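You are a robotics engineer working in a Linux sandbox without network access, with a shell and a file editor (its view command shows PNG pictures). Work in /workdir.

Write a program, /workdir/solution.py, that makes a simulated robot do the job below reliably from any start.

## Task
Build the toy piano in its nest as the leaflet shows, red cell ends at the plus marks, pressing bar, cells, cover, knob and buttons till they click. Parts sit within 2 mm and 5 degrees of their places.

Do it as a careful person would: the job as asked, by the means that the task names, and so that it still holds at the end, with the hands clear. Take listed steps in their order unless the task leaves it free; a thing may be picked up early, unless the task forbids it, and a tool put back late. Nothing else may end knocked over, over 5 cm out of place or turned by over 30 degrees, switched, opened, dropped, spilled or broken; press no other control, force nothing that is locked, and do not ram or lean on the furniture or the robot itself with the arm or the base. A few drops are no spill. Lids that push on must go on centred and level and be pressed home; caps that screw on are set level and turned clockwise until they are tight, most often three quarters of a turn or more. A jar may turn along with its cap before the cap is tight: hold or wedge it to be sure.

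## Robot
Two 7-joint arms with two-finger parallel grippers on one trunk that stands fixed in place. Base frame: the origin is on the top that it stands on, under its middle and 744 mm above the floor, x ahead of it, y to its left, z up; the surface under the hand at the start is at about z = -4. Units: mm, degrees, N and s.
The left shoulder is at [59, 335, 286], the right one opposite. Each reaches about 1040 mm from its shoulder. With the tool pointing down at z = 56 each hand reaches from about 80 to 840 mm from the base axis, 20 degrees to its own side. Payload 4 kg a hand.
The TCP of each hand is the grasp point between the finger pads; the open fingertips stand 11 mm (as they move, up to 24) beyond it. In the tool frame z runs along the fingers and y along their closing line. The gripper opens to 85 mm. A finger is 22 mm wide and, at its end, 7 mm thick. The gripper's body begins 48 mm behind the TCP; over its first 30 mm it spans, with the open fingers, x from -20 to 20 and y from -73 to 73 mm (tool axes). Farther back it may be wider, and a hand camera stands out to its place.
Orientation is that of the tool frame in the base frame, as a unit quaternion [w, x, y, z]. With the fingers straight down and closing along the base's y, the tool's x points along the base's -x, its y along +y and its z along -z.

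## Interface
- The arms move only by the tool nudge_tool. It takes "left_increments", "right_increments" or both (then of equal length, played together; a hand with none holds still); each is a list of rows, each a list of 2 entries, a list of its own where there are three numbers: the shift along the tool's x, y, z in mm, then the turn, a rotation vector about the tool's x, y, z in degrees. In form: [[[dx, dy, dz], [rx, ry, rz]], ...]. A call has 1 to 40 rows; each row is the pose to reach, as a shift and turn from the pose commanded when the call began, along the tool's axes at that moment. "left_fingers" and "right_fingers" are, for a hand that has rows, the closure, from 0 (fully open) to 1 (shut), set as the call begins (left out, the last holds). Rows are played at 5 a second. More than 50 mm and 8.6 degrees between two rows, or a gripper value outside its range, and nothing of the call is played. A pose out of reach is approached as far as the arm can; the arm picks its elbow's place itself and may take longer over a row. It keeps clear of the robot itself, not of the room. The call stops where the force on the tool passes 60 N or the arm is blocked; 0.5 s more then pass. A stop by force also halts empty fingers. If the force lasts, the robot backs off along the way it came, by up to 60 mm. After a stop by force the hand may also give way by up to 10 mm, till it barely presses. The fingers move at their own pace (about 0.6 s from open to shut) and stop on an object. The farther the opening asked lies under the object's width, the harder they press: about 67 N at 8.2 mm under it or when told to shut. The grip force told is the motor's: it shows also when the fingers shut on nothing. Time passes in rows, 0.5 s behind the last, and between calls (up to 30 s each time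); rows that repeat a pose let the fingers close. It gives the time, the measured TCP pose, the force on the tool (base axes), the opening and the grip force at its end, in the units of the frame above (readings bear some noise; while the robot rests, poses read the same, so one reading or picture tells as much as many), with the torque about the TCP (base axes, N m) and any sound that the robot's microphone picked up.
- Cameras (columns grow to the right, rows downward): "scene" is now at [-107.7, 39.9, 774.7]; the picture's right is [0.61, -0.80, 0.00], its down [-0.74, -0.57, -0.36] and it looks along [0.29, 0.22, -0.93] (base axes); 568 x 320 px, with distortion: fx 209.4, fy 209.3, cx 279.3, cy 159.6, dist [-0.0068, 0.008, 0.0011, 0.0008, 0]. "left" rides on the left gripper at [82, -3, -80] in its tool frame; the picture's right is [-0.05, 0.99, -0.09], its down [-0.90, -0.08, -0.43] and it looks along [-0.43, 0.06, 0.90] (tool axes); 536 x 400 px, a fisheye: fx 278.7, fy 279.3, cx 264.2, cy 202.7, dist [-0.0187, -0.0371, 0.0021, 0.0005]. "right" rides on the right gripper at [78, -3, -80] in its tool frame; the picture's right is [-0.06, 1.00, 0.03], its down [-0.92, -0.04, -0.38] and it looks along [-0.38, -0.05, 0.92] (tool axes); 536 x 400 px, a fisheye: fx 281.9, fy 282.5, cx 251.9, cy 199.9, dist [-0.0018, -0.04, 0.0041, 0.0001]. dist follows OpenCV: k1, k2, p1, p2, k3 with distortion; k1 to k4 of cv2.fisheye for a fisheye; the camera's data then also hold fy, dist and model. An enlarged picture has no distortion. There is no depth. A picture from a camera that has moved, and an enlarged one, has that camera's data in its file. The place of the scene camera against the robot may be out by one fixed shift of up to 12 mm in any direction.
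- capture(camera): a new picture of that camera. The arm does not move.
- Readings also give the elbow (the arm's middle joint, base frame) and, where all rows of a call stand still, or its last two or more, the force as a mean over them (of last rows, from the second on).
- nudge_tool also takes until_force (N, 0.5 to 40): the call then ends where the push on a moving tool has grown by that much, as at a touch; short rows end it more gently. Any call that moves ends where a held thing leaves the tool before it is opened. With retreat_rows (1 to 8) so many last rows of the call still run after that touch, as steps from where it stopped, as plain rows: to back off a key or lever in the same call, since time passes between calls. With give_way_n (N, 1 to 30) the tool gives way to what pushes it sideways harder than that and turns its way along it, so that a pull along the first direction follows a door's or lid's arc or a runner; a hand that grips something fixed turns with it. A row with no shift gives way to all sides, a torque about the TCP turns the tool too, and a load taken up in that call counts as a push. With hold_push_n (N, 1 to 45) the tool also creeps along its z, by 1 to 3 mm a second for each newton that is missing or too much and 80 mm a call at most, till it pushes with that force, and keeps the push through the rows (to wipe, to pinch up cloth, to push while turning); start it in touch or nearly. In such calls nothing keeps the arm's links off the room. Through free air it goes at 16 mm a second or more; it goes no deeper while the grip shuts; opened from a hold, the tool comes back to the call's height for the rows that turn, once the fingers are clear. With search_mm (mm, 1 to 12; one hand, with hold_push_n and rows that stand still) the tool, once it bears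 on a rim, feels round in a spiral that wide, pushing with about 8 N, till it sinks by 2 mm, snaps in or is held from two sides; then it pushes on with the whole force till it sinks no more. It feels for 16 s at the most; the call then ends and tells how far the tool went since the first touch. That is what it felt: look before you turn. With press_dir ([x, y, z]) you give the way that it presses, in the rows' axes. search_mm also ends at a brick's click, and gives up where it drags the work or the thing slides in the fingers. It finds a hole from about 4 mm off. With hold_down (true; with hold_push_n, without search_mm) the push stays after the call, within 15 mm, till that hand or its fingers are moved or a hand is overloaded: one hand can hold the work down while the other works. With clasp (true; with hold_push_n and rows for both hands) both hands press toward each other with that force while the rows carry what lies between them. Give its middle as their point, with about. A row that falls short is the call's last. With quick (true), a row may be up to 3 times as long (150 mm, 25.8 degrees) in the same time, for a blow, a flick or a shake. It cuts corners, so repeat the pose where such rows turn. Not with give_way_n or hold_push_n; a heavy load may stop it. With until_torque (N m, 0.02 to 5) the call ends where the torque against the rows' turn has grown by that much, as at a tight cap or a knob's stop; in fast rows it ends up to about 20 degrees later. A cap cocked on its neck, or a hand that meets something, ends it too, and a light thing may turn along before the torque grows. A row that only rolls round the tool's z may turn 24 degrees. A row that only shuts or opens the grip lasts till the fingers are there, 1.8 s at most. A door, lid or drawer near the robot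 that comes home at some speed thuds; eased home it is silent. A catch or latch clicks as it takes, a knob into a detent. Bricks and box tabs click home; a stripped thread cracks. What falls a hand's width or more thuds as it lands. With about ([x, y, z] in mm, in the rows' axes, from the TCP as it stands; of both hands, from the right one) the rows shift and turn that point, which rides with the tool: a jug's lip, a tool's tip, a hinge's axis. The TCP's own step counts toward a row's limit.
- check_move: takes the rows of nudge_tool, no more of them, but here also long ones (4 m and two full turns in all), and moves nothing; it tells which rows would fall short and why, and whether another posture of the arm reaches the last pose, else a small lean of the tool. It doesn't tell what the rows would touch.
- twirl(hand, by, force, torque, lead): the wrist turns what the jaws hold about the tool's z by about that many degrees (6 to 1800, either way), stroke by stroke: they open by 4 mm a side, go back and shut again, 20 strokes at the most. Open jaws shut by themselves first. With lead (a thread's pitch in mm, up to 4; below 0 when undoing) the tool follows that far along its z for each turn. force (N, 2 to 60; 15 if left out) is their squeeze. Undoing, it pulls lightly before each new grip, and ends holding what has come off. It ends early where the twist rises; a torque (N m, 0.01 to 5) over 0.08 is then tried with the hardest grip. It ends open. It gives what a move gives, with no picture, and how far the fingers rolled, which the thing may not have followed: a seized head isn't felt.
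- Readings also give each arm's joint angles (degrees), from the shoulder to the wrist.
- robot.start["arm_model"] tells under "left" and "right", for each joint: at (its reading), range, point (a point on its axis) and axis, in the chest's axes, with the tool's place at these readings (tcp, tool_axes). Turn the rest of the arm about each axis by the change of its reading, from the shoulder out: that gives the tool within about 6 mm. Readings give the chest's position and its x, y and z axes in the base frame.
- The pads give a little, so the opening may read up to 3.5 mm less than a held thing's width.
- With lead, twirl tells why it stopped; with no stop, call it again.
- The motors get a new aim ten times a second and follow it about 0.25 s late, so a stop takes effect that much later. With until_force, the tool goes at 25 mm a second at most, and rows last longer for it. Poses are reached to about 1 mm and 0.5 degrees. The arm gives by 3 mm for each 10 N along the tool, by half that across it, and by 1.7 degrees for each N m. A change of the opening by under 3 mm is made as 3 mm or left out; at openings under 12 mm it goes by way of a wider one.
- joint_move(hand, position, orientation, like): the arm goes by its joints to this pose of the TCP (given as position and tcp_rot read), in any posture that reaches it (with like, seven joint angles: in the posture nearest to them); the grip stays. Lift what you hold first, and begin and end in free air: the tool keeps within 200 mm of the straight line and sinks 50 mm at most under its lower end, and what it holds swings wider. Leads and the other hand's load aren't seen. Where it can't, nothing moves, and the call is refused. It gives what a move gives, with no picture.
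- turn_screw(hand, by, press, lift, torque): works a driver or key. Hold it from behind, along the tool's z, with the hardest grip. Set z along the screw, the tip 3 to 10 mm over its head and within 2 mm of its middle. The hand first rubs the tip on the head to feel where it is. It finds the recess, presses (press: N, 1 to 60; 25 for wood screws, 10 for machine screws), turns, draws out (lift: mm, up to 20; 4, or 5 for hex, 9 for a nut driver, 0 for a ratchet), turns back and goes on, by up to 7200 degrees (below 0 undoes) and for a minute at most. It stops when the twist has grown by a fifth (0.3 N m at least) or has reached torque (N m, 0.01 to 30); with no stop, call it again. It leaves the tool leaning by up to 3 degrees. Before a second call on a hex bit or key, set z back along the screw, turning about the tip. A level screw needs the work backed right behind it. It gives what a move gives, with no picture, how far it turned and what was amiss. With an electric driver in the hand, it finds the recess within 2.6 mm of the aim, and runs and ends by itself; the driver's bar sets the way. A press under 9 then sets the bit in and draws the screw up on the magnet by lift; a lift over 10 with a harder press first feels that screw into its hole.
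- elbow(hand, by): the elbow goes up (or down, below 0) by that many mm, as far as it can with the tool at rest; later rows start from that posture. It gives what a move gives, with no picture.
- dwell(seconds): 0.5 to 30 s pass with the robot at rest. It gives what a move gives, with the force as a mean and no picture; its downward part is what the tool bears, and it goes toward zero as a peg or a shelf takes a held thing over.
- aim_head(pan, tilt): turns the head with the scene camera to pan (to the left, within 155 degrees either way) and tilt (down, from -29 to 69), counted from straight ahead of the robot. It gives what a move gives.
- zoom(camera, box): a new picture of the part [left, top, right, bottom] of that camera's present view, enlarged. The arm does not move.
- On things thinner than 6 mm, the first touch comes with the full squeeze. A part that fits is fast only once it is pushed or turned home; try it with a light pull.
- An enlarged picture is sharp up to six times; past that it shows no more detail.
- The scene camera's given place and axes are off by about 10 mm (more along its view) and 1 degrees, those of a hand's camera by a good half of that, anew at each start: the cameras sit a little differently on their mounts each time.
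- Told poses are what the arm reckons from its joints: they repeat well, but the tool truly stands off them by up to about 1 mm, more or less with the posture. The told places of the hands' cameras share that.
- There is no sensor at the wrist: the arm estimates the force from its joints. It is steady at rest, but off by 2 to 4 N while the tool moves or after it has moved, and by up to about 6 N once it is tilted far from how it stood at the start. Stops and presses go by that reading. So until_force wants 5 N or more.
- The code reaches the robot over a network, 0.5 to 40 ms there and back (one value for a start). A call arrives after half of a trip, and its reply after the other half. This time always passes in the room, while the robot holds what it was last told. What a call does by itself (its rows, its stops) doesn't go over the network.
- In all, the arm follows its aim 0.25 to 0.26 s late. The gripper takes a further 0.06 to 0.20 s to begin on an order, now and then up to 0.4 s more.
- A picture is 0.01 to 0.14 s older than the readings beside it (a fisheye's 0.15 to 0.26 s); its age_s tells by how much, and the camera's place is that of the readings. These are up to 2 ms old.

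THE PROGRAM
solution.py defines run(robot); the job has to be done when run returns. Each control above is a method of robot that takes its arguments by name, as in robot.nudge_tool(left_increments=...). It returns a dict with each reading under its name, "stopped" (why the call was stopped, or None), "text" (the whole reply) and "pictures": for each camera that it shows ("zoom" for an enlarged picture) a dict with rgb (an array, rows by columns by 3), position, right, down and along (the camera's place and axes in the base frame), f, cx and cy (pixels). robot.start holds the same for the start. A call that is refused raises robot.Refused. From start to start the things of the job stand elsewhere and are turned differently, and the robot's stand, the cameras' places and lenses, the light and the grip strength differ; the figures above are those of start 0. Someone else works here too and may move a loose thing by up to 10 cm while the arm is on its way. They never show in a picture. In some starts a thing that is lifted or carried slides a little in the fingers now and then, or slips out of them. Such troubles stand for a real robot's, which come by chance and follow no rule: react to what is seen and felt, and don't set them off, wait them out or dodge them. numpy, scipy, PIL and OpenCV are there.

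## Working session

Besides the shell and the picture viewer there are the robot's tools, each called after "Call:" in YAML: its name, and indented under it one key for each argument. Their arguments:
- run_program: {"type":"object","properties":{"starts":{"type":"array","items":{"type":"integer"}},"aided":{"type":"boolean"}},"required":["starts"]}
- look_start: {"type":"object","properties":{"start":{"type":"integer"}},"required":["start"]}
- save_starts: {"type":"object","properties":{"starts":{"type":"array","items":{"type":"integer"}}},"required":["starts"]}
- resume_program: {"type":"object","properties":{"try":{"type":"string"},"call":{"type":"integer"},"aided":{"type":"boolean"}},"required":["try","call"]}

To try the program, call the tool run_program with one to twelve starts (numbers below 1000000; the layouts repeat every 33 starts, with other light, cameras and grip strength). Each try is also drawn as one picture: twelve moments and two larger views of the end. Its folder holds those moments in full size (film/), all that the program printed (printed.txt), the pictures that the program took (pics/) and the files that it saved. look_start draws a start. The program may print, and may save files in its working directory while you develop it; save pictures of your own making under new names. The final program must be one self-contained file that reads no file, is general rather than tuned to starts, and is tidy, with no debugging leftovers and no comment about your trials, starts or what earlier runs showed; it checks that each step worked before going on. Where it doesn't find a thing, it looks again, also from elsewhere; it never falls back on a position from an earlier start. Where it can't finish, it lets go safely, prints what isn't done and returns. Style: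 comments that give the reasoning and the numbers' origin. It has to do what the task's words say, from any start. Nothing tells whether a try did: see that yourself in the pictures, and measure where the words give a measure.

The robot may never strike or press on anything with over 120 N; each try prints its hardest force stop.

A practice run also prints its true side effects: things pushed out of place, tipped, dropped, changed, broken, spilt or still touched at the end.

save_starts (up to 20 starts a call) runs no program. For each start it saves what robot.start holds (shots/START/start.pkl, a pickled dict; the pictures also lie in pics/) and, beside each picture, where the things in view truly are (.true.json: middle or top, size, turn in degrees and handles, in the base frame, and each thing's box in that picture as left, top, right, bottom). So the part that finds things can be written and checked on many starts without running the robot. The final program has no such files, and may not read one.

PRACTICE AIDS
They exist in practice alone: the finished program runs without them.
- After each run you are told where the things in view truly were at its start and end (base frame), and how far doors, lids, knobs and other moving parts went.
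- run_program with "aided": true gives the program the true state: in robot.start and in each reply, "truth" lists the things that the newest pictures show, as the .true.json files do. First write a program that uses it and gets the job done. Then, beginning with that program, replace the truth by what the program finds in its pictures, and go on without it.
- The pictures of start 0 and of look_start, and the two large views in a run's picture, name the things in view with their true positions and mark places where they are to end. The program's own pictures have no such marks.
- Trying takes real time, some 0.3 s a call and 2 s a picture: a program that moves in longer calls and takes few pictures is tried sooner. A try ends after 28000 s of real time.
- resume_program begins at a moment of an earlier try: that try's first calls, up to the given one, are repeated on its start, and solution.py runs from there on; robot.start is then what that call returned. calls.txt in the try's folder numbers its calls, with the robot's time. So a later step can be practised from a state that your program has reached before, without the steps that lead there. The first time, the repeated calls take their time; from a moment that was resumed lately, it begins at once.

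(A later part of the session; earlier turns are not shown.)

```bash
cd /workdir; wc -l src/*.py; cat src/f_arm.py
```

```text
    81 src/a_geom.py
   191 src/b_shape.py
   224 src/c_models.py
   284 src/d_vision.py
    88 src/e_detect.py
   422 src/f_arm.py
   140 src/g_setup.py
   153 src/h_kit.py
   222 src/i_find.py
   175 src/j_plan.py
   155 src/k_search.py
   392 src/l_job.py
  2527 total
# ---------------------------------------------------------------------------
# The arms: what they reach, what they must keep clear of, and how they move and look.
# ---------------------------------------------------------------------------
WIDE = 85.2                     # the opening read with the fingers fully open
DOWN = np.diag([1.0, -1, -1, 1])


class Setback(Exception):
    """A step did not work out; the text says what was seen or felt."""


class Lost(Exception):
    """A step cannot be done at all."""


def hand_pose(heading, tilt):
    """The tool with its camera toward the heading and the fingers leaning that way by tilt."""
    return turn(Z * heading) @ turn(Y * -tilt) @ DOWN


def raised(T, height):
    """The tool moved up by that much, in the plane of its pads."""
    return shift(unit(Z - T[:3, 1] * T[2, 1]) * height) @ T


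def zyz(R):
    return np.degrees([np.arctan2(R[1, 2], R[0, 2]), np.arccos(np.clip(R[2, 2], -1, 1)),
                       np.arctan2(R[2, 1], -R[2, 0])])


def straight(A, B, step):
    """Poses from A (left out) to B, at most step mm and a sixth of that in degrees apart."""
    distance, angle = gap(A, B)
    count = int(max(distance, angle * 6) / step) + 1
    return [blend(A, B, (i + 1) / count) for i in range(count)]


class Rig:
    """The robot with its newest readings."""

    def __init__(self, robot):
        self.robot = robot
        self.readings = dict(robot.start)
        self.clicked = False

    def call(self, name, **arguments):
        try:
            reply = getattr(self.robot, name)(**arguments)
        except self.robot.Refused as refusal:
            raise Setback(f"{name} was refused: {refusal}") from None
        self.readings.update(reply)
        self.clicked |= any(sound in str(reply.get("heard")) for sound in ("snap", "click"))
        return reply


@dataclass
class Room:
    """The table's height, the middle of the leaflet's foot, and the robot's own columns (x, y, radius)."""
    table: float
    leaflet: np.ndarray
    columns: list
    tallest: float = 50.0       # the cover with its handle, while it lies on the table

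    def clearance(self, balls):
        """The least gap between these balls (x, y, z, radius) and what stands up from the table."""
        x, y, z = apply(inv(self.leaflet), balls[:, :3]).T
        # The sheet is 420 mm wide, stands 265 high and leans back by 30 degrees against the wall;
        # another kit's leaflet stands in line with it on the right.
        beside = np.minimum(np.abs(x) - 212, 520 - x)
        gaps = [np.maximum.reduce([beside, z - 275, 0.5 * z - 0.866 * y]), 170 - y]
        gaps += [np.hypot(balls[:, 0] - a, balls[:, 1] - b) - r for a, b, r in self.columns]
        return float(np.min(np.array(gaps) - balls[:, 3]))


class Arm:
    def __init__(self, rig, side):
        self.rig, self.side = rig, side
        self.sign = 1 if side == "left" else -1
        model = rig.readings["arm_model"][side]
        points = np.vstack([model["point"], model["tcp"]]) + rig.readings["chest position"]
        self.shoulder = np.append(points[0, :2], points[1, 2])
        self.upper, self.fore, self.hand = np.linalg.norm(points[3::2] - points[1:-1:2], axis=1)
        self.lens = rig.readings["pictures"][side]
        self.told_mount = inv(self.pose) @ camera_pose(self.lens)
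        self.correction = np.eye(4)     # from the camera's told pose to its true one
        self.load = None                # the held part, in the tool frame
        self.droop = 0.0                # how far its ends hang down
        self.aim, self.aim_readings = self.pose, 1      # the pose commanded, and how many readings tell it
        self.room = self.other = None
        self.parked = False

    def read(self, name):
        return np.array(self.rig.readings[f"{self.side}_{name}"], float)

    @property
    def pose(self):
        T = shift(self.read("position"))
        T[:3, :3] = Rotation.from_quat(np.roll(self.read("tcp_rot"), -1)).as_matrix()
        return T

    @property
    def opening(self):
        return float(np.clip(self.read("opening"), 0, WIDE))

    @property
    def holding(self):
        """Empty fingers bear no force, unless they have shut on each other."""
        return self.read("grip_force") > 1 and self.opening > 0.6

    @property
    def mount(self):
        return self.told_mount @ self.correction

    # Reach ---------------------------------------------------------------
    def wrist(self, T):
        return T[:3, 3] - self.hand * T[:3, 2] - self.shoulder

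    def bend(self, T):
        squares = np.sum(self.wrist(T) ** 2) - self.upper ** 2 - self.fore ** 2
        return np.degrees(np.arccos(np.clip(squares / (2 * self.upper * self.fore), -1, 1)))

    def joints_for(self, T, swivel):
        """Shoulder and wrist are ball joints, so the elbow's swivel from straight up fixes all seven angles."""
        line, bend = unit(self.wrist(T)), self.bend(T)
        out = turn(line * swivel)[:3, :3] @ unit(Z - line * line[2])
        upper = unit(line * (self.upper + self.fore * np.cos(np.radians(bend)))
                     + out * self.fore * np.sin(np.radians(bend)))
        hinge = np.cross(out, line)
        frame = np.column_stack([np.cross(hinge, upper), hinge, upper])
        first = zyz(frame)
        if abs(first[2]) > 90:
            first = first * (1, -1, 1) + (180, 0, 180)
        last = zyz((frame @ turn(Y * bend)[:3, :3]).T @ T[:3, :3]) + (0, 0, 180)
        return wrap(np.r_[first * (-self.sign, 1, self.sign), bend, last * (self.sign, 1, self.sign)])

    def posture(self, T):
        """Joint angles a few degrees inside their ranges, and how strained they are; None if out of reach."""
        bend = self.bend(T)
        if 20 < bend < 142.5:
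            for swivel in (0, 10, -10, 20, -20, 32, -32):
                q = self.joints_for(T, swivel)
                if abs(q[4]) < 125 and 15 < q[5] < 112 and abs(q[6]) < 168:
                    return q, abs(swivel) + max(0, bend - 137) * 3 + max(0, 38 - bend)
        return None

    def strain(self, opening, T, *others):
        """The cost of working at T, infinite unless it and the other poses can be reached."""
        posture = self.posture(T)
        room = self.clearance(T, opening)
        if posture is None or room < -4 or any(self.posture(U) is None for U in others):
            return np.inf
        return posture[1] + max(0, abs(posture[0][6]) - 150) + max(0, 15 - room) + 3 * self.parked

    def balls(self, T, opening=None, load=None):
        """Balls (x, y, z, radius) that fill the fingers, palm, camera and wrist, and mark a load's edges."""
        opening = self.opening if opening is None else opening
        tip = fingertip(opening)
        rows = [(0, g * y, z, r) for g in (-1, 1) for y, z, r in (
            (opening / 2 + 3, tip - 12, 12), (opening / 2 + 20, tip - 62, 22), (43 + opening / 10, -68, 22))]
        rows += [(0, 0, z, 48) for z in (-100, -170, -240, -310)] + [(80, 0, -90, 30)]
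        if load is not None:
            corners = load.world(load.shape.corners())
            rows += [(*p, 0) for p in np.linspace(corners[:4], corners[4:], 5).reshape(-1, 3)]
        rows = np.array(rows, float)
        rows[:, :3] = apply(T, rows[:, :3])
        return rows

    def clearance(self, T, opening=None, load=None):
        """The least gap between the room and the hand, its load or the forearm, which lies above the line to the shoulder."""
        forearm = [(*(self.shoulder + self.wrist(T) * (share, share, 1)), 45) for share in (0.9, 0.8, 0.7)]
        return self.room.clearance(np.vstack([self.balls(T, opening, load), forearm]))

    # Paths ---------------------------------------------------------------
    def chart(self, T, roll):
        """A pose as the wrist's bearing and radius, the height, the tool's lean, and its spin.

        Straight lines in these values stay within reach and wind the last joint (now at roll) the right way.
        """
        wrist = self.wrist(T)
        bearing = np.degrees(np.arctan2(wrist[1], wrist[0]))
        local = turn(Z * -bearing) @ T
        lean = unit(np.cross(-Z, local[:3, 2])) * (180 - tilt_of(local))
        near = -self.sign * roll
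        spin = near + wrap(yaw_of(turn(-lean) @ local) - near)
        return np.array([bearing, np.hypot(*wrist[:2]), T[2, 3], lean[0], lean[1], spin])

    def charted(self, values):
        bearing, radius, height, lean_x, lean_y, spin = values
        swing = turn(Z * bearing)
        T = swing @ turn((lean_x, lean_y, 0)) @ hand_pose(spin, 0)
        T[:3, 3] = self.shoulder + swing[:3, 0] * radius + self.hand * T[:3, 2]
        T[2, 3] = height
        return T

    def sweep(self, a, b):
        coarse = [self.charted(a + (b - a) * t) for t in np.linspace(0, 1, 7)]
        # A row may be 50 mm and 8.6 degrees long. A part is carried at half that speed.
        step = 44 if self.load is None else 22
        count = int(6 * max(max(d / step, angle / 7.8) for d, angle in map(gap, coarse, coarse[1:]))) + 1
        # A load that is level at both ends may dip in between.
        return [self.aloft(self.charted(a + (b - a) * (i + 1) / count)) for i in range(count)]

    def aloft(self, T):
        """The pose, raised if need be till hand and load pass over all that lies on the table."""
        balls = self.balls(T, load=self.load)
        lowest = np.min(balls[:, 2] - balls[:, 3]) - (self.droop if self.load else 0)
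        return shift(Z * max(0, self.room.table + self.room.tallest + 14 - lowest)) @ T

    def route(self, A, B, roll):
        """The sweep from A to B, with a step aside at either end where it would graze something."""
        # The elbow's range lets the wrist be 246 to 729 mm from the shoulder, with a little to spare.
        spans = [246, 729] + [np.linalg.norm(self.wrist(T)) for T in (A, B)]

        def room_for(poses):
            if not all(min(spans) - 1 < np.linalg.norm(self.wrist(T)) < max(spans) + 1 for T in poses):
                return -1e3
            return min(self.clearance(T, load=self.load) for T in poses)

        def asides(T):
            forward, outward = -self.room.leaflet[:3, 1], unit((T[:3, 3] - self.shoulder) * (1, 1, 0))
            inward = outward * (290 - np.hypot(*self.wrist(T)[:2]))
            return [0 * Z, forward * 60, forward * 130, forward * 60 + Z * 150, outward * 70, outward * 150, inward, X * 80, X * 190]

        wanted = min(12, room_for([A]) - 1, room_for([B]) - 1)
        tried = []
        for a, b in sorted(itertools.product(asides(A), asides(B)), key=lambda ab: np.linalg.norm(ab, axis=1).sum()):
            first, last = shift(a) @ A, shift(b) @ B
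            poses = (straight(A, first, 35) + self.sweep(self.chart(first, self.read("joint angles")[6]),
                                                         self.chart(last, roll)) + straight(last, B, 35))
            tried.append((room_for(poses), poses))
            if tried[-1][0] >= wanted:
                break
        room, poses = max(tried, key=lambda pair: pair[0])
        if room < min(wanted, -5):
            raise Setback(f"the {self.side} hand has no free way")
        return poses

    # Moves ---------------------------------------------------------------
    def play(self, poses, opening=None, **options):
        """Plays these poses as rows.

        Rows count from the pose commanded, which is not told. The joints stick and slip around it
        by up to 0.6 mm at the tool, so it is taken as the mean of the readings since the last long move.
        """
        back, poses = inv(self.aim), straight(self.aim, poses[0], 49) + poses[1:]
        options[f"{self.side}_increments"] = [[(back @ T)[:3, 3].tolist(), rotvec(back @ T).tolist()] for T in poses]
        if opening is not None:
            options[f"{self.side}_fingers"] = float(np.clip(1 - opening / WIDE, 0, 1))
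        reply = self.rig.call("nudge_tool", **options)
        distance, angle = gap(self.aim, poses[-1])
        kept = distance < 100 and angle < 10 and self.near(poses[-1], 2) and not reply["stopped"]
        self.aim_readings = min(self.aim_readings + 1, 8) if kept else 1
        self.aim = blend(poses[-1], self.pose, 1 / self.aim_readings)
        if self.load is not None and not self.holding:
            raise Setback("it slipped out of the fingers")
        return reply

    def grip(self, opening):
        self.play([self.aim] * 3, opening)

    def close_on(self, width, squeeze):
        self.grip(max(0.0, width - squeeze) if width > 12 else 0.0)
        # The pads give, so the opening reads up to 3.5 mm low.
        if not (self.read("grip_force") > 5 and max(width - 4.5, 0.6) < self.opening < width + 3):
            raise Setback(f"the fingers closed to {self.opening:.1f} mm with {self.read('grip_force'):.0f} N "
                          f"on a part {width:.1f} mm wide")

    def move(self, T, step=25, opening=None, **options):
        """A straight move. The repeated rows let the arm come to rest before a picture, which is 0.26 s old."""
        return self.play(straight(self.aim, T, step) + [T] * 2, opening, **options)

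    def feel(self, T, step=5):
        """A slow move that ends at a touch; gives how far short it ended."""
        if "out of reach" in self.move(T, step, until_force=8)["text"] and not self.near(T, 3):
            raise Setback(f"the {self.side} hand fell short")
        return gap(self.pose, T)[0]

    def press(self, force, aside=0 * X, **options):
        """Pushes straight down with that force, and moves the aim that far aside meanwhile."""
        poses = [shift(aside * min(row / 3, 1)) @ self.aim for row in range(1, 7)]
        return self.play(poses, hold_push_n=force, press_dir=(-self.aim[2, :3]).tolist(), **options)

    def press_till_click(self, most):
        """Pushes harder step by step, with that many newtons at most, and then lightly again.

        A stretched arm bends under the load, and would drive the tool up to 9 mm aside, which cocks
        the part or slides off it. So each step takes back the drift and the side force (0.2 mm a
        newton) that the last one left, and leads by what the next one is likely to bring.
        """
        start, rest = self.pose, self.read("ft_force")
        lead = total = 0 * X
        for force in (15, 25, 35, 45):
            if not self.rig.clicked and force < most + 8:
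                drift = ((self.pose - start)[:3, 3] - 0.2 * (self.read("ft_force") - rest)) * (1, 1, 0)
                if np.linalg.norm(drift) > 6:
                    break
                lead, total = lead + drift / 2, total + lead + 1.5 * drift
                self.press(min(force, most), -drift - lead)
        if not self.rig.clicked and most > 45 and self.read("ft_force")[2] > 40:
            # The stiffest catches take 42 N, and the force read may be 4 N off: 2 mm more give some 5 N more.
            self.move(shift(Z * -2) @ self.aim, 0.5)
        if self.read("ft_force")[2] > 14:
            self.press(8, total)

    def ease(self):
        """Takes most of a push off, but not all, so as not to pull; the arm gives by 0.3 mm a newton."""
        for _ in range(3):
            if self.read("ft_force")[2] > 14:
                self.move(shift(Z * 0.3 * (self.read("ft_force")[2] - 6)) @ self.aim)

    def release(self, spare):
        """Opens by that much, and draws the fingers up along their pads. Openings under 12 mm would overshoot."""
        self.load = None
        self.ease()
        self.grip(max(self.opening + spare, 12.5))
        self.play(straight(self.aim, raised(self.aim, 25), 8))

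    def travel(self, T, opening=None):
        """Goes to that pose, or as near above it as is clear of things, with the other arm out of the way."""
        self.other.park()
        self.parked = False
        self.fly(T, opening)

    def fly(self, T, opening=None):
        here, A, B = self.aim, self.aloft(self.aim), self.aloft(T)
        if self.posture(B) is None:
            raise Setback(f"out of the {self.side} hand's reach")
        joints = self.posture(B)[0]
        poses = straight(here, A, 25 if self.load is None else 12) + self.route(A, B, joints[6]) + [B] * 3
        # At 22 rows a call, its whole turn stays under 180 degrees.
        for part in np.array_split(np.array(poses), (len(poses) + 21) // 22):
            reply = self.play(list(part), opening)
            if reply["stopped"] or not self.near(part[-1]):
                break
            # The arm lets its elbow drift aside, and may wind its shoulder up to the stops that way.
            if 40 < abs(self.read("joint angles")[2]) < 90:
                with suppress(Setback):
                    self.rig.call("elbow", hand=self.side, by=200)
        wound = np.abs(self.read("joint angles")[[0, 2, 4]]) > (155, 125, 150)
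        if not self.near(B) or wound.any():
            if np.linalg.norm(self.read("ft_force")) > 20:
                raise Setback(f"the {self.side} hand met something on its way")
            self.change_posture(B)

    def near(self, T, within=5):
        distance, angle = gap(self.pose, T)
        return distance < within and angle < 0.4 * within

    def change_posture(self, T):
        """Goes by the joints where rows fall short; from higher up, since the tool may then sink by 50 mm."""
        high = shift(Z * 60) @ T
        joints = (self.posture(high) or self.posture(T))[0]
        self.move(shift(Z * 60) @ self.aloft(self.pose))
        quaternion = np.roll(Rotation.from_matrix(T[:3, :3]).as_quat(), 1)
        self.rig.call("joint_move", hand=self.side, position=high[:3, 3].tolist(),
                      orientation=quaternion.tolist(), like=joints.tolist())
        self.aim = self.pose
        self.move(T)
        if not self.near(T):
            raise Setback(f"the {self.side} hand fell short")

    def park(self):
        """Swings the arm out to its own side, above the height of the leaflets, so that the upper arm leans away too."""
        if not self.parked:
            spin = np.clip(self.chart(self.pose, self.read("joint angles")[6])[5], -140, 140)
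            places = [self.charted([self.sign * 80, radius, 310, 0, 0, spin]) for radius in (460, 390, 320)]
            self.fly(max(places, key=lambda T: min(self.clearance(T), 40)))
            self.parked = True

    # Pictures ------------------------------------------------------------
    def outlooks(self, point, distance, slant=12):
        """Poses within reach from which the camera sees that point, at a slant toward the fingers (which are at 40)."""
        ahead = np.array([-np.sin(np.radians(slant)), 0, np.cos(np.radians(slant))])
        found = []
        for heading, tilt in itertools.product(range(0, 360, 20), (0, 15, 30, 45)):
            T = shift(point) @ hand_pose(heading, tilt) @ shift(-self.mount[:3, 3] - ahead * distance)
            posture = self.posture(T)
            if posture and posture[1] < 12 and self.clearance(T, WIDE) > 25:
                found.append(T)
        return found

    def effort(self, T):
        """About how many rows the way there takes."""
        now = self.chart(self.pose, self.read("joint angles")[6])
        then = self.chart(T, self.joints_for(T, 0)[6])
        distance, angle = gap(self.pose, T)
        return max(distance / 44, angle / 7.8, abs(then[5] - now[5]) / 10) + 20 * self.parked

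    def look(self, points):
        """An enlarged picture that holds these points, as far as the camera sees them."""
        lens = self.lens
        q = apply(inv(self.pose @ self.mount), points)
        # The fisheye's frame ends at slopes of about 1.2 sideways and 0.85 up and down.
        limit = np.array([1.1, 0.85])
        slopes = np.clip(q[:, :2] / np.maximum(q[:, 2:], 1), -limit, limit)
        # Enlarged pictures are square, and gain nothing past six times.
        half = np.clip(np.ptp(slopes, axis=0).max() / 2, 0.17, 0.8)
        middle = np.clip((slopes.min(0) + slopes.max(0)) / 2, half - limit, limit - half)
        corners = middle + half * np.array([(-1, -1), (-1, 1), (1, -1), (1, 1)])
        angle = np.arctan(np.linalg.norm(corners, axis=1, keepdims=True))
        radius = angle * np.polyval(np.append(lens["dist"][::-1], 1), angle ** 2) * lens["f"]
        uv = np.clip(unit(corners) * radius + (lens["cx"], lens["cy"]), 0, lens["rgb"].shape[1::-1])
        box = [int(v) for v in np.sort(uv, axis=0)[1:3].ravel()]
        picture = self.rig.call("zoom", camera=self.side, box=box)["pictures"]["zoom"]
        told = camera_pose(picture)
        return View(picture, told @ self.correction, [Body(gripper_shape(self.opening), told @ inv(self.told_mount))])

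    def look_over(self, body):
        """Pictures of all of the body; of a long one, in two halves to get more detail."""
        corners = body.shape.corners()
        size, middle = np.ptp(corners, axis=0), corners.mean(0)
        corners = corners + 8 * np.sign(corners - middle)
        if size.max() < 80:
            return [self.look(body.world(corners))]
        along = size == size.max()
        return [self.look(body.world(np.where(along, half(corners, middle), corners))) for half in (np.minimum, np.maximum)]


def around(point, reach):
    return np.asarray(point, float) + reach * np.array([X, -X, Y, -Y])
```

```bash
cd /workdir; cat src/l_job.py
```

```text
# ---------------------------------------------------------------------------
# The job.
# ---------------------------------------------------------------------------
class Job:
    def __init__(self, rig, arms):
        self.rig, self.arms = rig, arms
        base = base_from_head(self.rig)
        columns = [(*arm.shoulder[:2], 63) for arm in self.arms] + [(-45, 0, 63)]
        self.room = Room(-4, base.pose @ shift(0, 235, -FLOOR_HEIGHT), columns)
        for arm, other in zip(self.arms, self.arms[::-1]):
            arm.room, arm.other = self.room, other
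        # The arm that has the base at the handier distance measures it; the other one then only its own camera.
        first = min(self.arms, key=lambda arm: abs(np.linalg.norm((base.pose[:3, 3] - arm.shoulder)[:2]) - 400))
        base, redness = calibrate(first, base, (40, 40, 12, 5, 0.06), 3)
        self.room.table = base.pose[2, 3] - FLOOR_HEIGHT
        self.room.leaflet = base.pose @ shift(0, 243, -FLOOR_HEIGHT)
        base, more = calibrate(first.other, base, (0.7, 0.7, 0.7, 0.1, 0.001), 2)
        sheet, hues = read_leaflet(self.arms, base)
        self.room.leaflet = flat(*sheet.pose[:2, 3], self.room.table, yaw_of(base.pose))
        self.parts = parts_list(hues, redness + more)
        self.piano = base       # the base with all that is built in so far
        self.table = Table(self.arms, base, self.parts)

    def seat(self, part, piano=None):
        piano = piano or self.piano
        pose = piano.pose @ part.seat
        pose[:3, 3] = piano.world(part.seat[:3, 3])
        return Body(part.kind.laid, pose, piano.scale)

    # Looking and planning ------------------------------------------------
    def look_from(self, body, cost):
        """A picture of the body from the cheapest place, by cost(arm, pose, the direction toward the camera)."""
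        size = body.size
        places = [(arm, T, unit((T @ arm.mount)[:3, 3] - body.middle)) for arm in self.arms
                  for T in arm.outlooks(body.middle, 185 + 0.35 * size, 4 + size / 17)]
        if not places:
            raise Setback("no camera can get over it")
        arm, T, _ = min(places, key=lambda place: cost(*place))
        arm.travel(T, WIDE)
        return arm, arm.look(around(body.middle, size / 2 + 35))

    def settle(self, part, guess, arm, view, found):
        """Takes the best of what was found for the part, or notes that it is not at the guessed place."""
        # Out of all attitudes, some will match half of the edges of nearly anything.
        found = [body for body in found if body.score > (0.57 if part.astray and not part.kind.long else 0.33)
                 and self.table.loose(part, body) and self.table.could_be(part, body)]
        part.located = bool(found)
        if not found:
            self.table.refuted[part.looks].append(guess)
            self.table.look_about(arm, guess)
            raise Setback("it is not where it was thought to be")
        part.body = max(found, key=lambda body: body.score - apart(body, guess) / 300)
        self.table.note(view, part.body.middle, part.kind.size / 2)
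        self.table.forget(part.body)

    def inspect(self, part, rough):
        """Looks at an upright part from above, with the hand that is likely to take it, turned about as it will be then."""
        kind = part.kind
        carry = best_carry(*(holds(self.arms, kind, kind.grips, body, TAKE_GAP, lambda T, opening: 0)
                             for body in (rough, self.seat(part))), part.failures)

        # A lamp's reflection can wash out a glossy top, so each look after a miss is from another side.
        misses = len(self.table.refuted[part.looks])
        sight = turn(X * 14 * min(misses, 1)) @ turn(Z * 137 * misses)

        def cost(arm, T, direction):
            likely = carry.manner and arm is carry.manner.arm
            return tilt_of(sight @ toward(direction)) + (gap(T, rough.pose @ carry.take)[1] / 12 if likely else arm.effort(T) / 4 + 20)

        arm, view = self.look_from(rough, cost)
        found = spot(view, part, self.room.table, rough.scale, rough.middle, 30, [replace(rough, score=1.0)])
        self.settle(part, rough, arm, view, found)
        part.body = best_fit(kind, part.body, [view], freedom(kind, 3, 5, 8), widths=(2, 1.2, 0.6, 0.3, 0.2))
        return [view]

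    def examine(self, part, rough):
        """Looks at a part that may lie anyhow, from above and from both sides."""
        across = rough.pose[:3, 0 if part.kind is KEY else 1] * (1, 1, 0)
        views = []
        for wanted in (unit(Z + 0.55 * unit(across)), unit(Z - 0.55 * unit(across)), Z):
            arm, view = self.look_from(rough, lambda arm, T, direction: np.linalg.norm(direction - wanted) + arm.effort(T) / 150)
            views.insert(0, view)
        self.settle(part, rough, arm, view, [fallen(views, part, rough, self.piano)])
        return views

    def plan(self, part, view):
        """The next carry, and the free spot where it ends if the seat is easier to get to from there."""
        kind, body = part.kind, part.body
        near = [self.piano] + part.bumps + self.table.neighbours(body)
        grips = kind.grips + (roomy_grips(kind.grips[0], body, near) if part.astray and kind in (BOARD, BAR) else [])
        start = {}
        if tilt_of(body.pose) < 25:
            # The edges beside a long part are mostly those of its rack, well below it.
            start = holds(self.arms, kind, grips, body, TAKE_GAP, lambda T, opening: (
                12 * np.sqrt(crowding(raised(T, 1.5), opening, near))
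                + min(1.5 * clutter(view, body, T, opening), 30 if kind.long else 100)))
            start = {manner: (cost + part.slip_cost(manner.tilt), grasp) for manner, (cost, grasp) in start.items()}
        end = holds(self.arms, kind, grips, self.seat(part).carried(shift(Z * kind.drop)), LEAVE_GAP,
                    lambda T, opening: 40 * np.sqrt(crowding(T, opening, [self.piano])))
        direct = best_carry(start, end, part.failures)
        options = [(direct.cost, direct, None)]
        least = [min((cost for cost, _ in ways.values()), default=np.inf) for ways in (start, end)]
        # Each detour makes the next one dearer, the more so for a long part, which mostly goes back to its rack.
        # The thin board is hard to get off the bare table, so it goes there only as a last resort.
        detour = DETOUR * (1 + part.detours * (3 if kind.long else 1))
        if direct.cost > sum(least) + detour and (kind is not BOARD or direct.cost > 400):
            for pose in itertools.islice(self.table.free_spots(part, np.eye(4)), 0, 200, 5):
                there = holds(self.arms, kind, grips, replace(body, pose=pose), TAKE_GAP, lambda T, opening: 0)
                first, second = best_carry(start, there, part.failures), best_carry(there, end, part.failures)
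                options.append((first.cost + second.cost + detour, first, pose))
                if options[-1][0] < sum(least) + detour + 8:
                    break
        if part.astray:
            pinch = best_pinch(self.arms, part, near)
            options.append((pinch.cost + detour + least[1], pinch, None))
        cost, carry, pose = min(options, key=lambda option: option[0])
        if cost == np.inf:
            raise Setback("no hand can get at it")
        return carry, pose

    # Taking --------------------------------------------------------------
    def take(self, part, carry, views):
        arm, grip, kind, body = carry.manner.arm, carry.manner.grip, part.kind, part.body
        T, width = body.pose_at(grip.place[0]) @ carry.take, grip.width * body.scale
        arm.travel(raised(T, 45), width + TAKE_GAP)
        if arm.feel(raised(T, grip.depth + 16)) > 4:
            raise Setback("the hand met something above it")
        # This last picture, at a slant, gives the height, and shows whether the part is still there.
        views = views + [arm.look(body.world(body.shape.corners() * 1.1 + np.sign(body.shape.corners()) * 10))]
        body = replace(body, pivot=inv(body.pose) @ shift(body.middle) @ toward(views[0].eye - body.middle))
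        body = fit(body, views, (1, 1, 6, 0, 0, 0, 0), search=(0, 0, span(9, 0.5), 0, 0, 0, 0))
        body = best_fit(kind, centred(body), views, freedom(kind, 1, 1, 3), [self.piano])
        if not part.astray:
            # From above alone, a part that leans on something may seem to lean the other way.
            level = replace(body, pose=flat(*body.pose[:3, 3], yaw_of(body.pose)))
            spread = np.multiply(freedom(kind, 2, 5, min(1000 / kind.size, 15))[:6], (1, 1, 1, 1, 1, 0.3))
            body = second_opinion(kind, body, level, spread, views, freedom(kind, 1, 1, 3), [self.piano])
        body = fit(body, views[-1:], freedom(kind, 0.7, 0.2, 0.3), [self.piano], widths=(0.8, 0.5, 0.3, 0.2))
        if body.score < (0.45 if part.astray else 0.6):
            raise Setback("it does not lie as it was seen")
        part.body = body
        if part.home is None:
            part.home = flat(*body.pose[:3, 3], yaw_of(body.pose))
        T = body.pose_at(grip.place[0]) @ carry.take
        if arm.feel(raised(T, grip.depth + 5)) > 3 or arm.feel(T, 3) > max(grip.slack, 3.5 * part.astray):
            part.bumps.append(Body(fingertip_marks(arm.opening), arm.pose))
            raise Setback("the fingers met something beside it")
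        if arm.pose[2, 3] > T[2, 3] + 0.7:
            # Pressed on what it lies on with 10 to 15 N, the pads do not ride up over a thin part.
            arm.move(shift(Z * (-4 if kind is BOARD else -2.5)) @ arm.aim)
        try:
            arm.close_on(width, kind.squeeze)
        finally:
            if arm.opening > width + 3:
                part.bumps.append(Body(fingertip_marks(arm.opening), raised(arm.pose, 5)))
        # The pads centre it and square it up; what else the hand was off by stays.
        off = inv(T) @ arm.pose
        off = shift(off[:3, 3] * (1, 0, 1)) @ turn(rotvec(off) * Y)
        arm.load, arm.droop = Body(kind.laid, inv(carry.leave @ off), body.scale), kind.droop

    def hand_over(self, kind, giver, T, pinch, grasp):
        """The other hand takes the part in the air, from its top side."""
        taker, width = giver.other, pinch.width * giver.load.scale
        giver.travel(T)
        U = giver.pose @ giver.load.pose @ grasp
        taker.parked = False
        taker.fly(U @ shift(Z * -90), width + MEET_GAP)
        try:
            if taker.feel(U) > 3:
                raise Setback("the hands do not get close enough to each other")
            taker.close_on(width, kind.squeeze)
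            taker.load, taker.droop, giver.load = replace(giver.load, pose=inv(grasp)), 2 * kind.droop, None
        finally:
            free = giver if taker.load else taker
            free.grip(free.opening + MEET_GAP)
            free.move(free.aim @ shift(Z * -90), 12)

    # Setting down --------------------------------------------------------
    def set_aside(self, part, arm, pose):
        T = pose @ inv(arm.load.pose)
        arm.travel(T)
        if arm.feel(shift(Z * 12) @ T) > 3:
            raise Setback("something is in the way on the free spot")
        arm.feel(shift(Z * -6) @ T, 2)
        part.body, part.bumps = replace(arm.load, pose=pose), []
        part.astray |= part.kind.long
        arm.release(TAKE_GAP)

    def put_down(self, part, arm):
        """Sets the held part on a free spot: upright if the grasp allows, else as it lay."""
        attitude = np.eye(4) if stands_up(inv(arm.load.pose)) else turn(rotvec(turn(Z * -yaw_of(part.body.pose)) @ part.body.pose))
        spots = list(itertools.islice(self.table.free_spots(part, attitude), 300))
        costs = [arm.strain(WIDE, pose @ inv(arm.load.pose), shift(Z * 90) @ pose @ inv(arm.load.pose))
                 + i / 10 + 200 * (part.kind is BOARD and i > 1) for i, pose in enumerate(spots)]
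        if min(costs, default=np.inf) == np.inf:
            raise Setback("there is no free spot to set it down")
        self.set_aside(part, arm, spots[int(np.argmin(costs))])

    def measure(self, part, arm):
        """Finds the held part and the piano in the same pictures, so that the arm's own errors cancel; gives the seat."""
        kind, expected = part.kind, arm.load.carried(arm.pose)
        views = arm.look_over(expected) + [arm.look(around(self.seat(part).middle, 75))]
        expected = replace(expected, pivot=inv(arm.load.pose) @ shift(Z * 20))
        doubt, widths = (2, 0.5, 1, 1, 3, 0 if kind.repeat == ROUND else 1, 0), (0.8, 0.5, 0.3, 0.2)
        load = best_fit(kind, expected, views, doubt, widths=widths, search=(span(4, 0.5), 0, span(2, 0.5), 0, span(3, 0.5), 0, 0))
        # It may have slid or swung in the plane of the pads.
        load = second_opinion(kind, load, load, (6, 0, 4, 0, 8, 0), views, doubt)
        if load.score < 0.4:
            raise Setback("it does not sit in the fingers as it was taken")
        arm.load = load.carried(inv(arm.pose))
        return self.seat(part, fit(self.piano, views, (0.7, 0.7, 0.5, 0.1, 0.1, 0.15, 0), [load], widths=widths))

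    def lined_up(self, part, arm):
        """Whether the held part is right over its seat: it sinks just as well where it has slid off beside its pins."""
        seat = self.measure(part, arm)
        load = arm.load.carried(arm.pose)
        return part.kind.misfit(load, seat.carried(shift(Z * (load.pose - seat.pose)[2, 3]))) < 3

    def insert(self, part, arm):
        """Lowers the held part onto its pins or into its rim by feel, presses it if it should click, and lets go."""
        kind, seat = part.kind, self.seat(part)

        def target(height):
            return shift(Z * height) @ seat.pose @ inv(arm.load.pose)

        def jammed():
            return arm.pose[2, 3] > target(max(kind.drop + 1.5, kind.entry - 3.5))[2, 3]

        if kind.long:
            # Should it fall on the way, then askew it stays on top of the base's rail and fins, not between them.
            above = arm.aloft(target(kind.entry + 20))
            ways = [above @ arm.load.pose @ turn(Z * yaw) @ inv(arm.load.pose) for yaw in (30, -30)]
            ways = [T for T in ways if arm.strain(arm.opening, T) < 30 and arm.clearance(T, load=arm.load) > 10]
            if ways:
                arm.travel(min(ways, key=arm.effort))
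        arm.travel(target(kind.entry + 20))
        arm.move(target(kind.entry + 20), 12)
        seat = self.measure(part, arm)
        for attempt in range(3):
            arm.feel(target(kind.entry + 4))
            seat = self.measure(part, arm)
            arm.move(target(kind.entry + 2))
            arm.feel(target(kind.drop or -1.5), 2)
            if not jammed():
                break
            if attempt:
                arm.press(10, search_mm=3)
                if self.rig.clicked or not jammed() and self.lined_up(part, arm):
                    break
            arm.ease()
            arm.feel(shift(Z * (target(kind.entry + 4) - arm.aim)[2, 3]) @ arm.aim)
        else:
            raise Setback("it jams above its seat")
        if kind.clicks:
            # Pushed harder than they squeeze, the pads would slide down the part.
            with suppress(Setback):
                arm.press_till_click(min(float(arm.read("grip_force")) + 6, 45))
        arm.release(LEAVE_GAP)

    def check_seat(self, part, arm, proud):
        """Looks whether the part lies on its seat, or up to that far above it. One picture tells the height to 2 mm."""
        arm.move(arm.aloft(arm.aim))
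        arm.grip(70)
        seat = self.seat(part)
        views, widths = arm.look_over(seat), (0.8, 0.5, 0.3, 0.2)
        piano = fit(self.piano, views, (0.7, 0.7, 0.5, 0.1, 0.1, 0.15, 0), [seat], widths=widths)
        seat = self.seat(part, piano)
        refit = partial(best_fit, BAR) if part.kind is BAR else fit
        part.body = refit(centred(seat), views, freedom(part.kind, 1, 1, 2), [piano],
                          search=(span(2, 0.5), span(2, 0.5), np.arange(-1, proud + 3, 0.5), 0, 0, 0, 0))
        height = np.clip((part.body.pose - seat.pose)[2, 3], 0, proud)
        if part.body.score < 0.6 or part.kind.misfit(part.body, seat.carried(shift(Z * height))) > 3 + proud / 4:
            part.astray = True
            raise Setback("it has come to lie off its seat")

    def press_home(self, part):
        """Presses on the middle of the part's top with shut fingertips, till it clicks.

        Upright, their flat ends keep it level; tilted, they bear with one corner, and may cock it.
        """
        top = part.body.world((0, part.kind.grips[0].place[1], part.kind.shape.corners()[-1, 2]))
        ways = []
        for arm, heading, tilt in itertools.product(self.arms, range(0, 360, 15), (0, 3, 10, 20, 30, 40)):
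            T = shift(top) @ hand_pose(heading, tilt) @ shift(min(2 * tilt, 10), 0, -fingertip(0))
            ways.append((arm.strain(0, T, shift(Z * 70) @ T) + 10 * tilt + arm.effort(T), arm, T))
        _, arm, T = min(ways, key=lambda way: way[0])
        arm.travel(T, 0)
        arm.feel(shift(Z * 8) @ T)
        arm.feel(shift(Z * -4) @ T, 2)
        arm.press_till_click(50)
        arm.ease()
        arm.move(shift(Z * 25) @ arm.aim, 8)
        if not self.rig.clicked:
            if part.kind is BAR and part.astray:
                # It looks the same from below, but clicks only the right way up.
                part.body = turned(part.body, DOWN)
            part.astray = True
            raise Setback("it does not click")

    # One part after the other --------------------------------------------
    def advance(self, part):
        """Takes the part once, and brings it to its seat or to a better place."""
        self.table.tune(part)
        rough = part.body
        if not part.located:
            rough, part.bumps = self.table.next_sighting(part), []
        views = (self.examine if part.astray else self.inspect)(part, rough)
        if not part.kind.clicks and part.kind.misfit(part.body, self.seat(part)) < 2.5:
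            part.seated = True
            return
        carry, aside = self.plan(part, views[0])
        arm = carry.manner.arm
        part.failures.append(carry.manner)
        self.take(part, carry, views)
        part.detours += isinstance(carry.manner.grip, Pinch) or aside is not None
        if isinstance(carry.manner.grip, Pinch):
            if not stands_up(carry.leave) and (place := meeting(arm, part.kind)):
                self.hand_over(part.kind, arm, *place)
                arm = arm.other
            self.put_down(part, arm)
        elif aside is not None:
            self.set_aside(part, arm, aside)
        else:
            self.insert(part, arm)
            if not part.kind.clicks:
                self.check_seat(part, arm, 0)
            elif not self.rig.clicked:
                self.check_seat(part, arm, 4)
                self.press_home(part)
            part.seated = True
        part.failures.pop()

    def let_go(self, part):
        """Leaves both hands empty and clear, whatever went wrong."""
        for arm in sorted(self.arms, key=lambda arm: arm.load is not None):
            if arm.load and arm.holding:
                with suppress(Setback):
                    arm.ease()
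                    self.put_down(part, arm)
            if arm.load and arm.holding:
                with suppress(Setback):
                    arm.feel(shift(Z * (self.room.table - arm.aim[2, 3])) @ arm.aim, 10)
            if arm.load:
                last = arm.load.carried(arm.pose)
                part.body = Body(last.shape, flat(*last.pose[:2, 3], self.room.table + 20, yaw_of(last.pose)), last.scale)
                part.astray, part.bumps = True, []
            if arm.load or arm.aloft(arm.pose)[2, 3] > arm.pose[2, 3] + 10:
                arm.release(LEAVE_GAP)

    def install(self, part):
        setbacks, self.rig.clicked = 0, False
        for _ in range(16):
            try:
                self.advance(part)
            except Setback as setback:
                print(f"{part.name}: {setback}")
                with suppress(Setback):
                    self.let_go(part)
                setbacks += 1
                part.astray |= setbacks > 4
                # Pulling at a part that has clicked home would lift the piano out of its nest.
                part.seated = part.kind.clicks and self.rig.clicked
            if part.seated:
                shape = self.piano.shape.joined(part.kind.laid, part.seat[:3, 3])
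                self.piano = replace(self.piano, shape=shape)
                self.room.tallest = max(self.room.tallest, self.piano.world(shape.corners())[:, 2].max() - self.room.table)
                return
        raise Lost(f"the {part.name} could not be fitted")

    def build(self):
        while self.table.unseen.mean() > 0.1 and self.table.survey(1):
            pass
        try:
            for part in self.parts:
                self.install(part)
            print("The piano is built.")
        except Lost as loss:
            print(f"Stopped, as {loss}. Not fitted: {', '.join(part.name for part in self.parts if not part.seated)}.")
        for arm in self.arms:
            with suppress(Setback):
                arm.park()


def run(robot):
    rig = Rig(robot)
    arms = [Arm(rig, side) for side in ("left", "right")]
    for _ in range(3):
        try:
            return Job(rig, arms).build()
        except Setback as setback:
            print(f"Setting up: {setback}")
    print("Nothing is built.")
```

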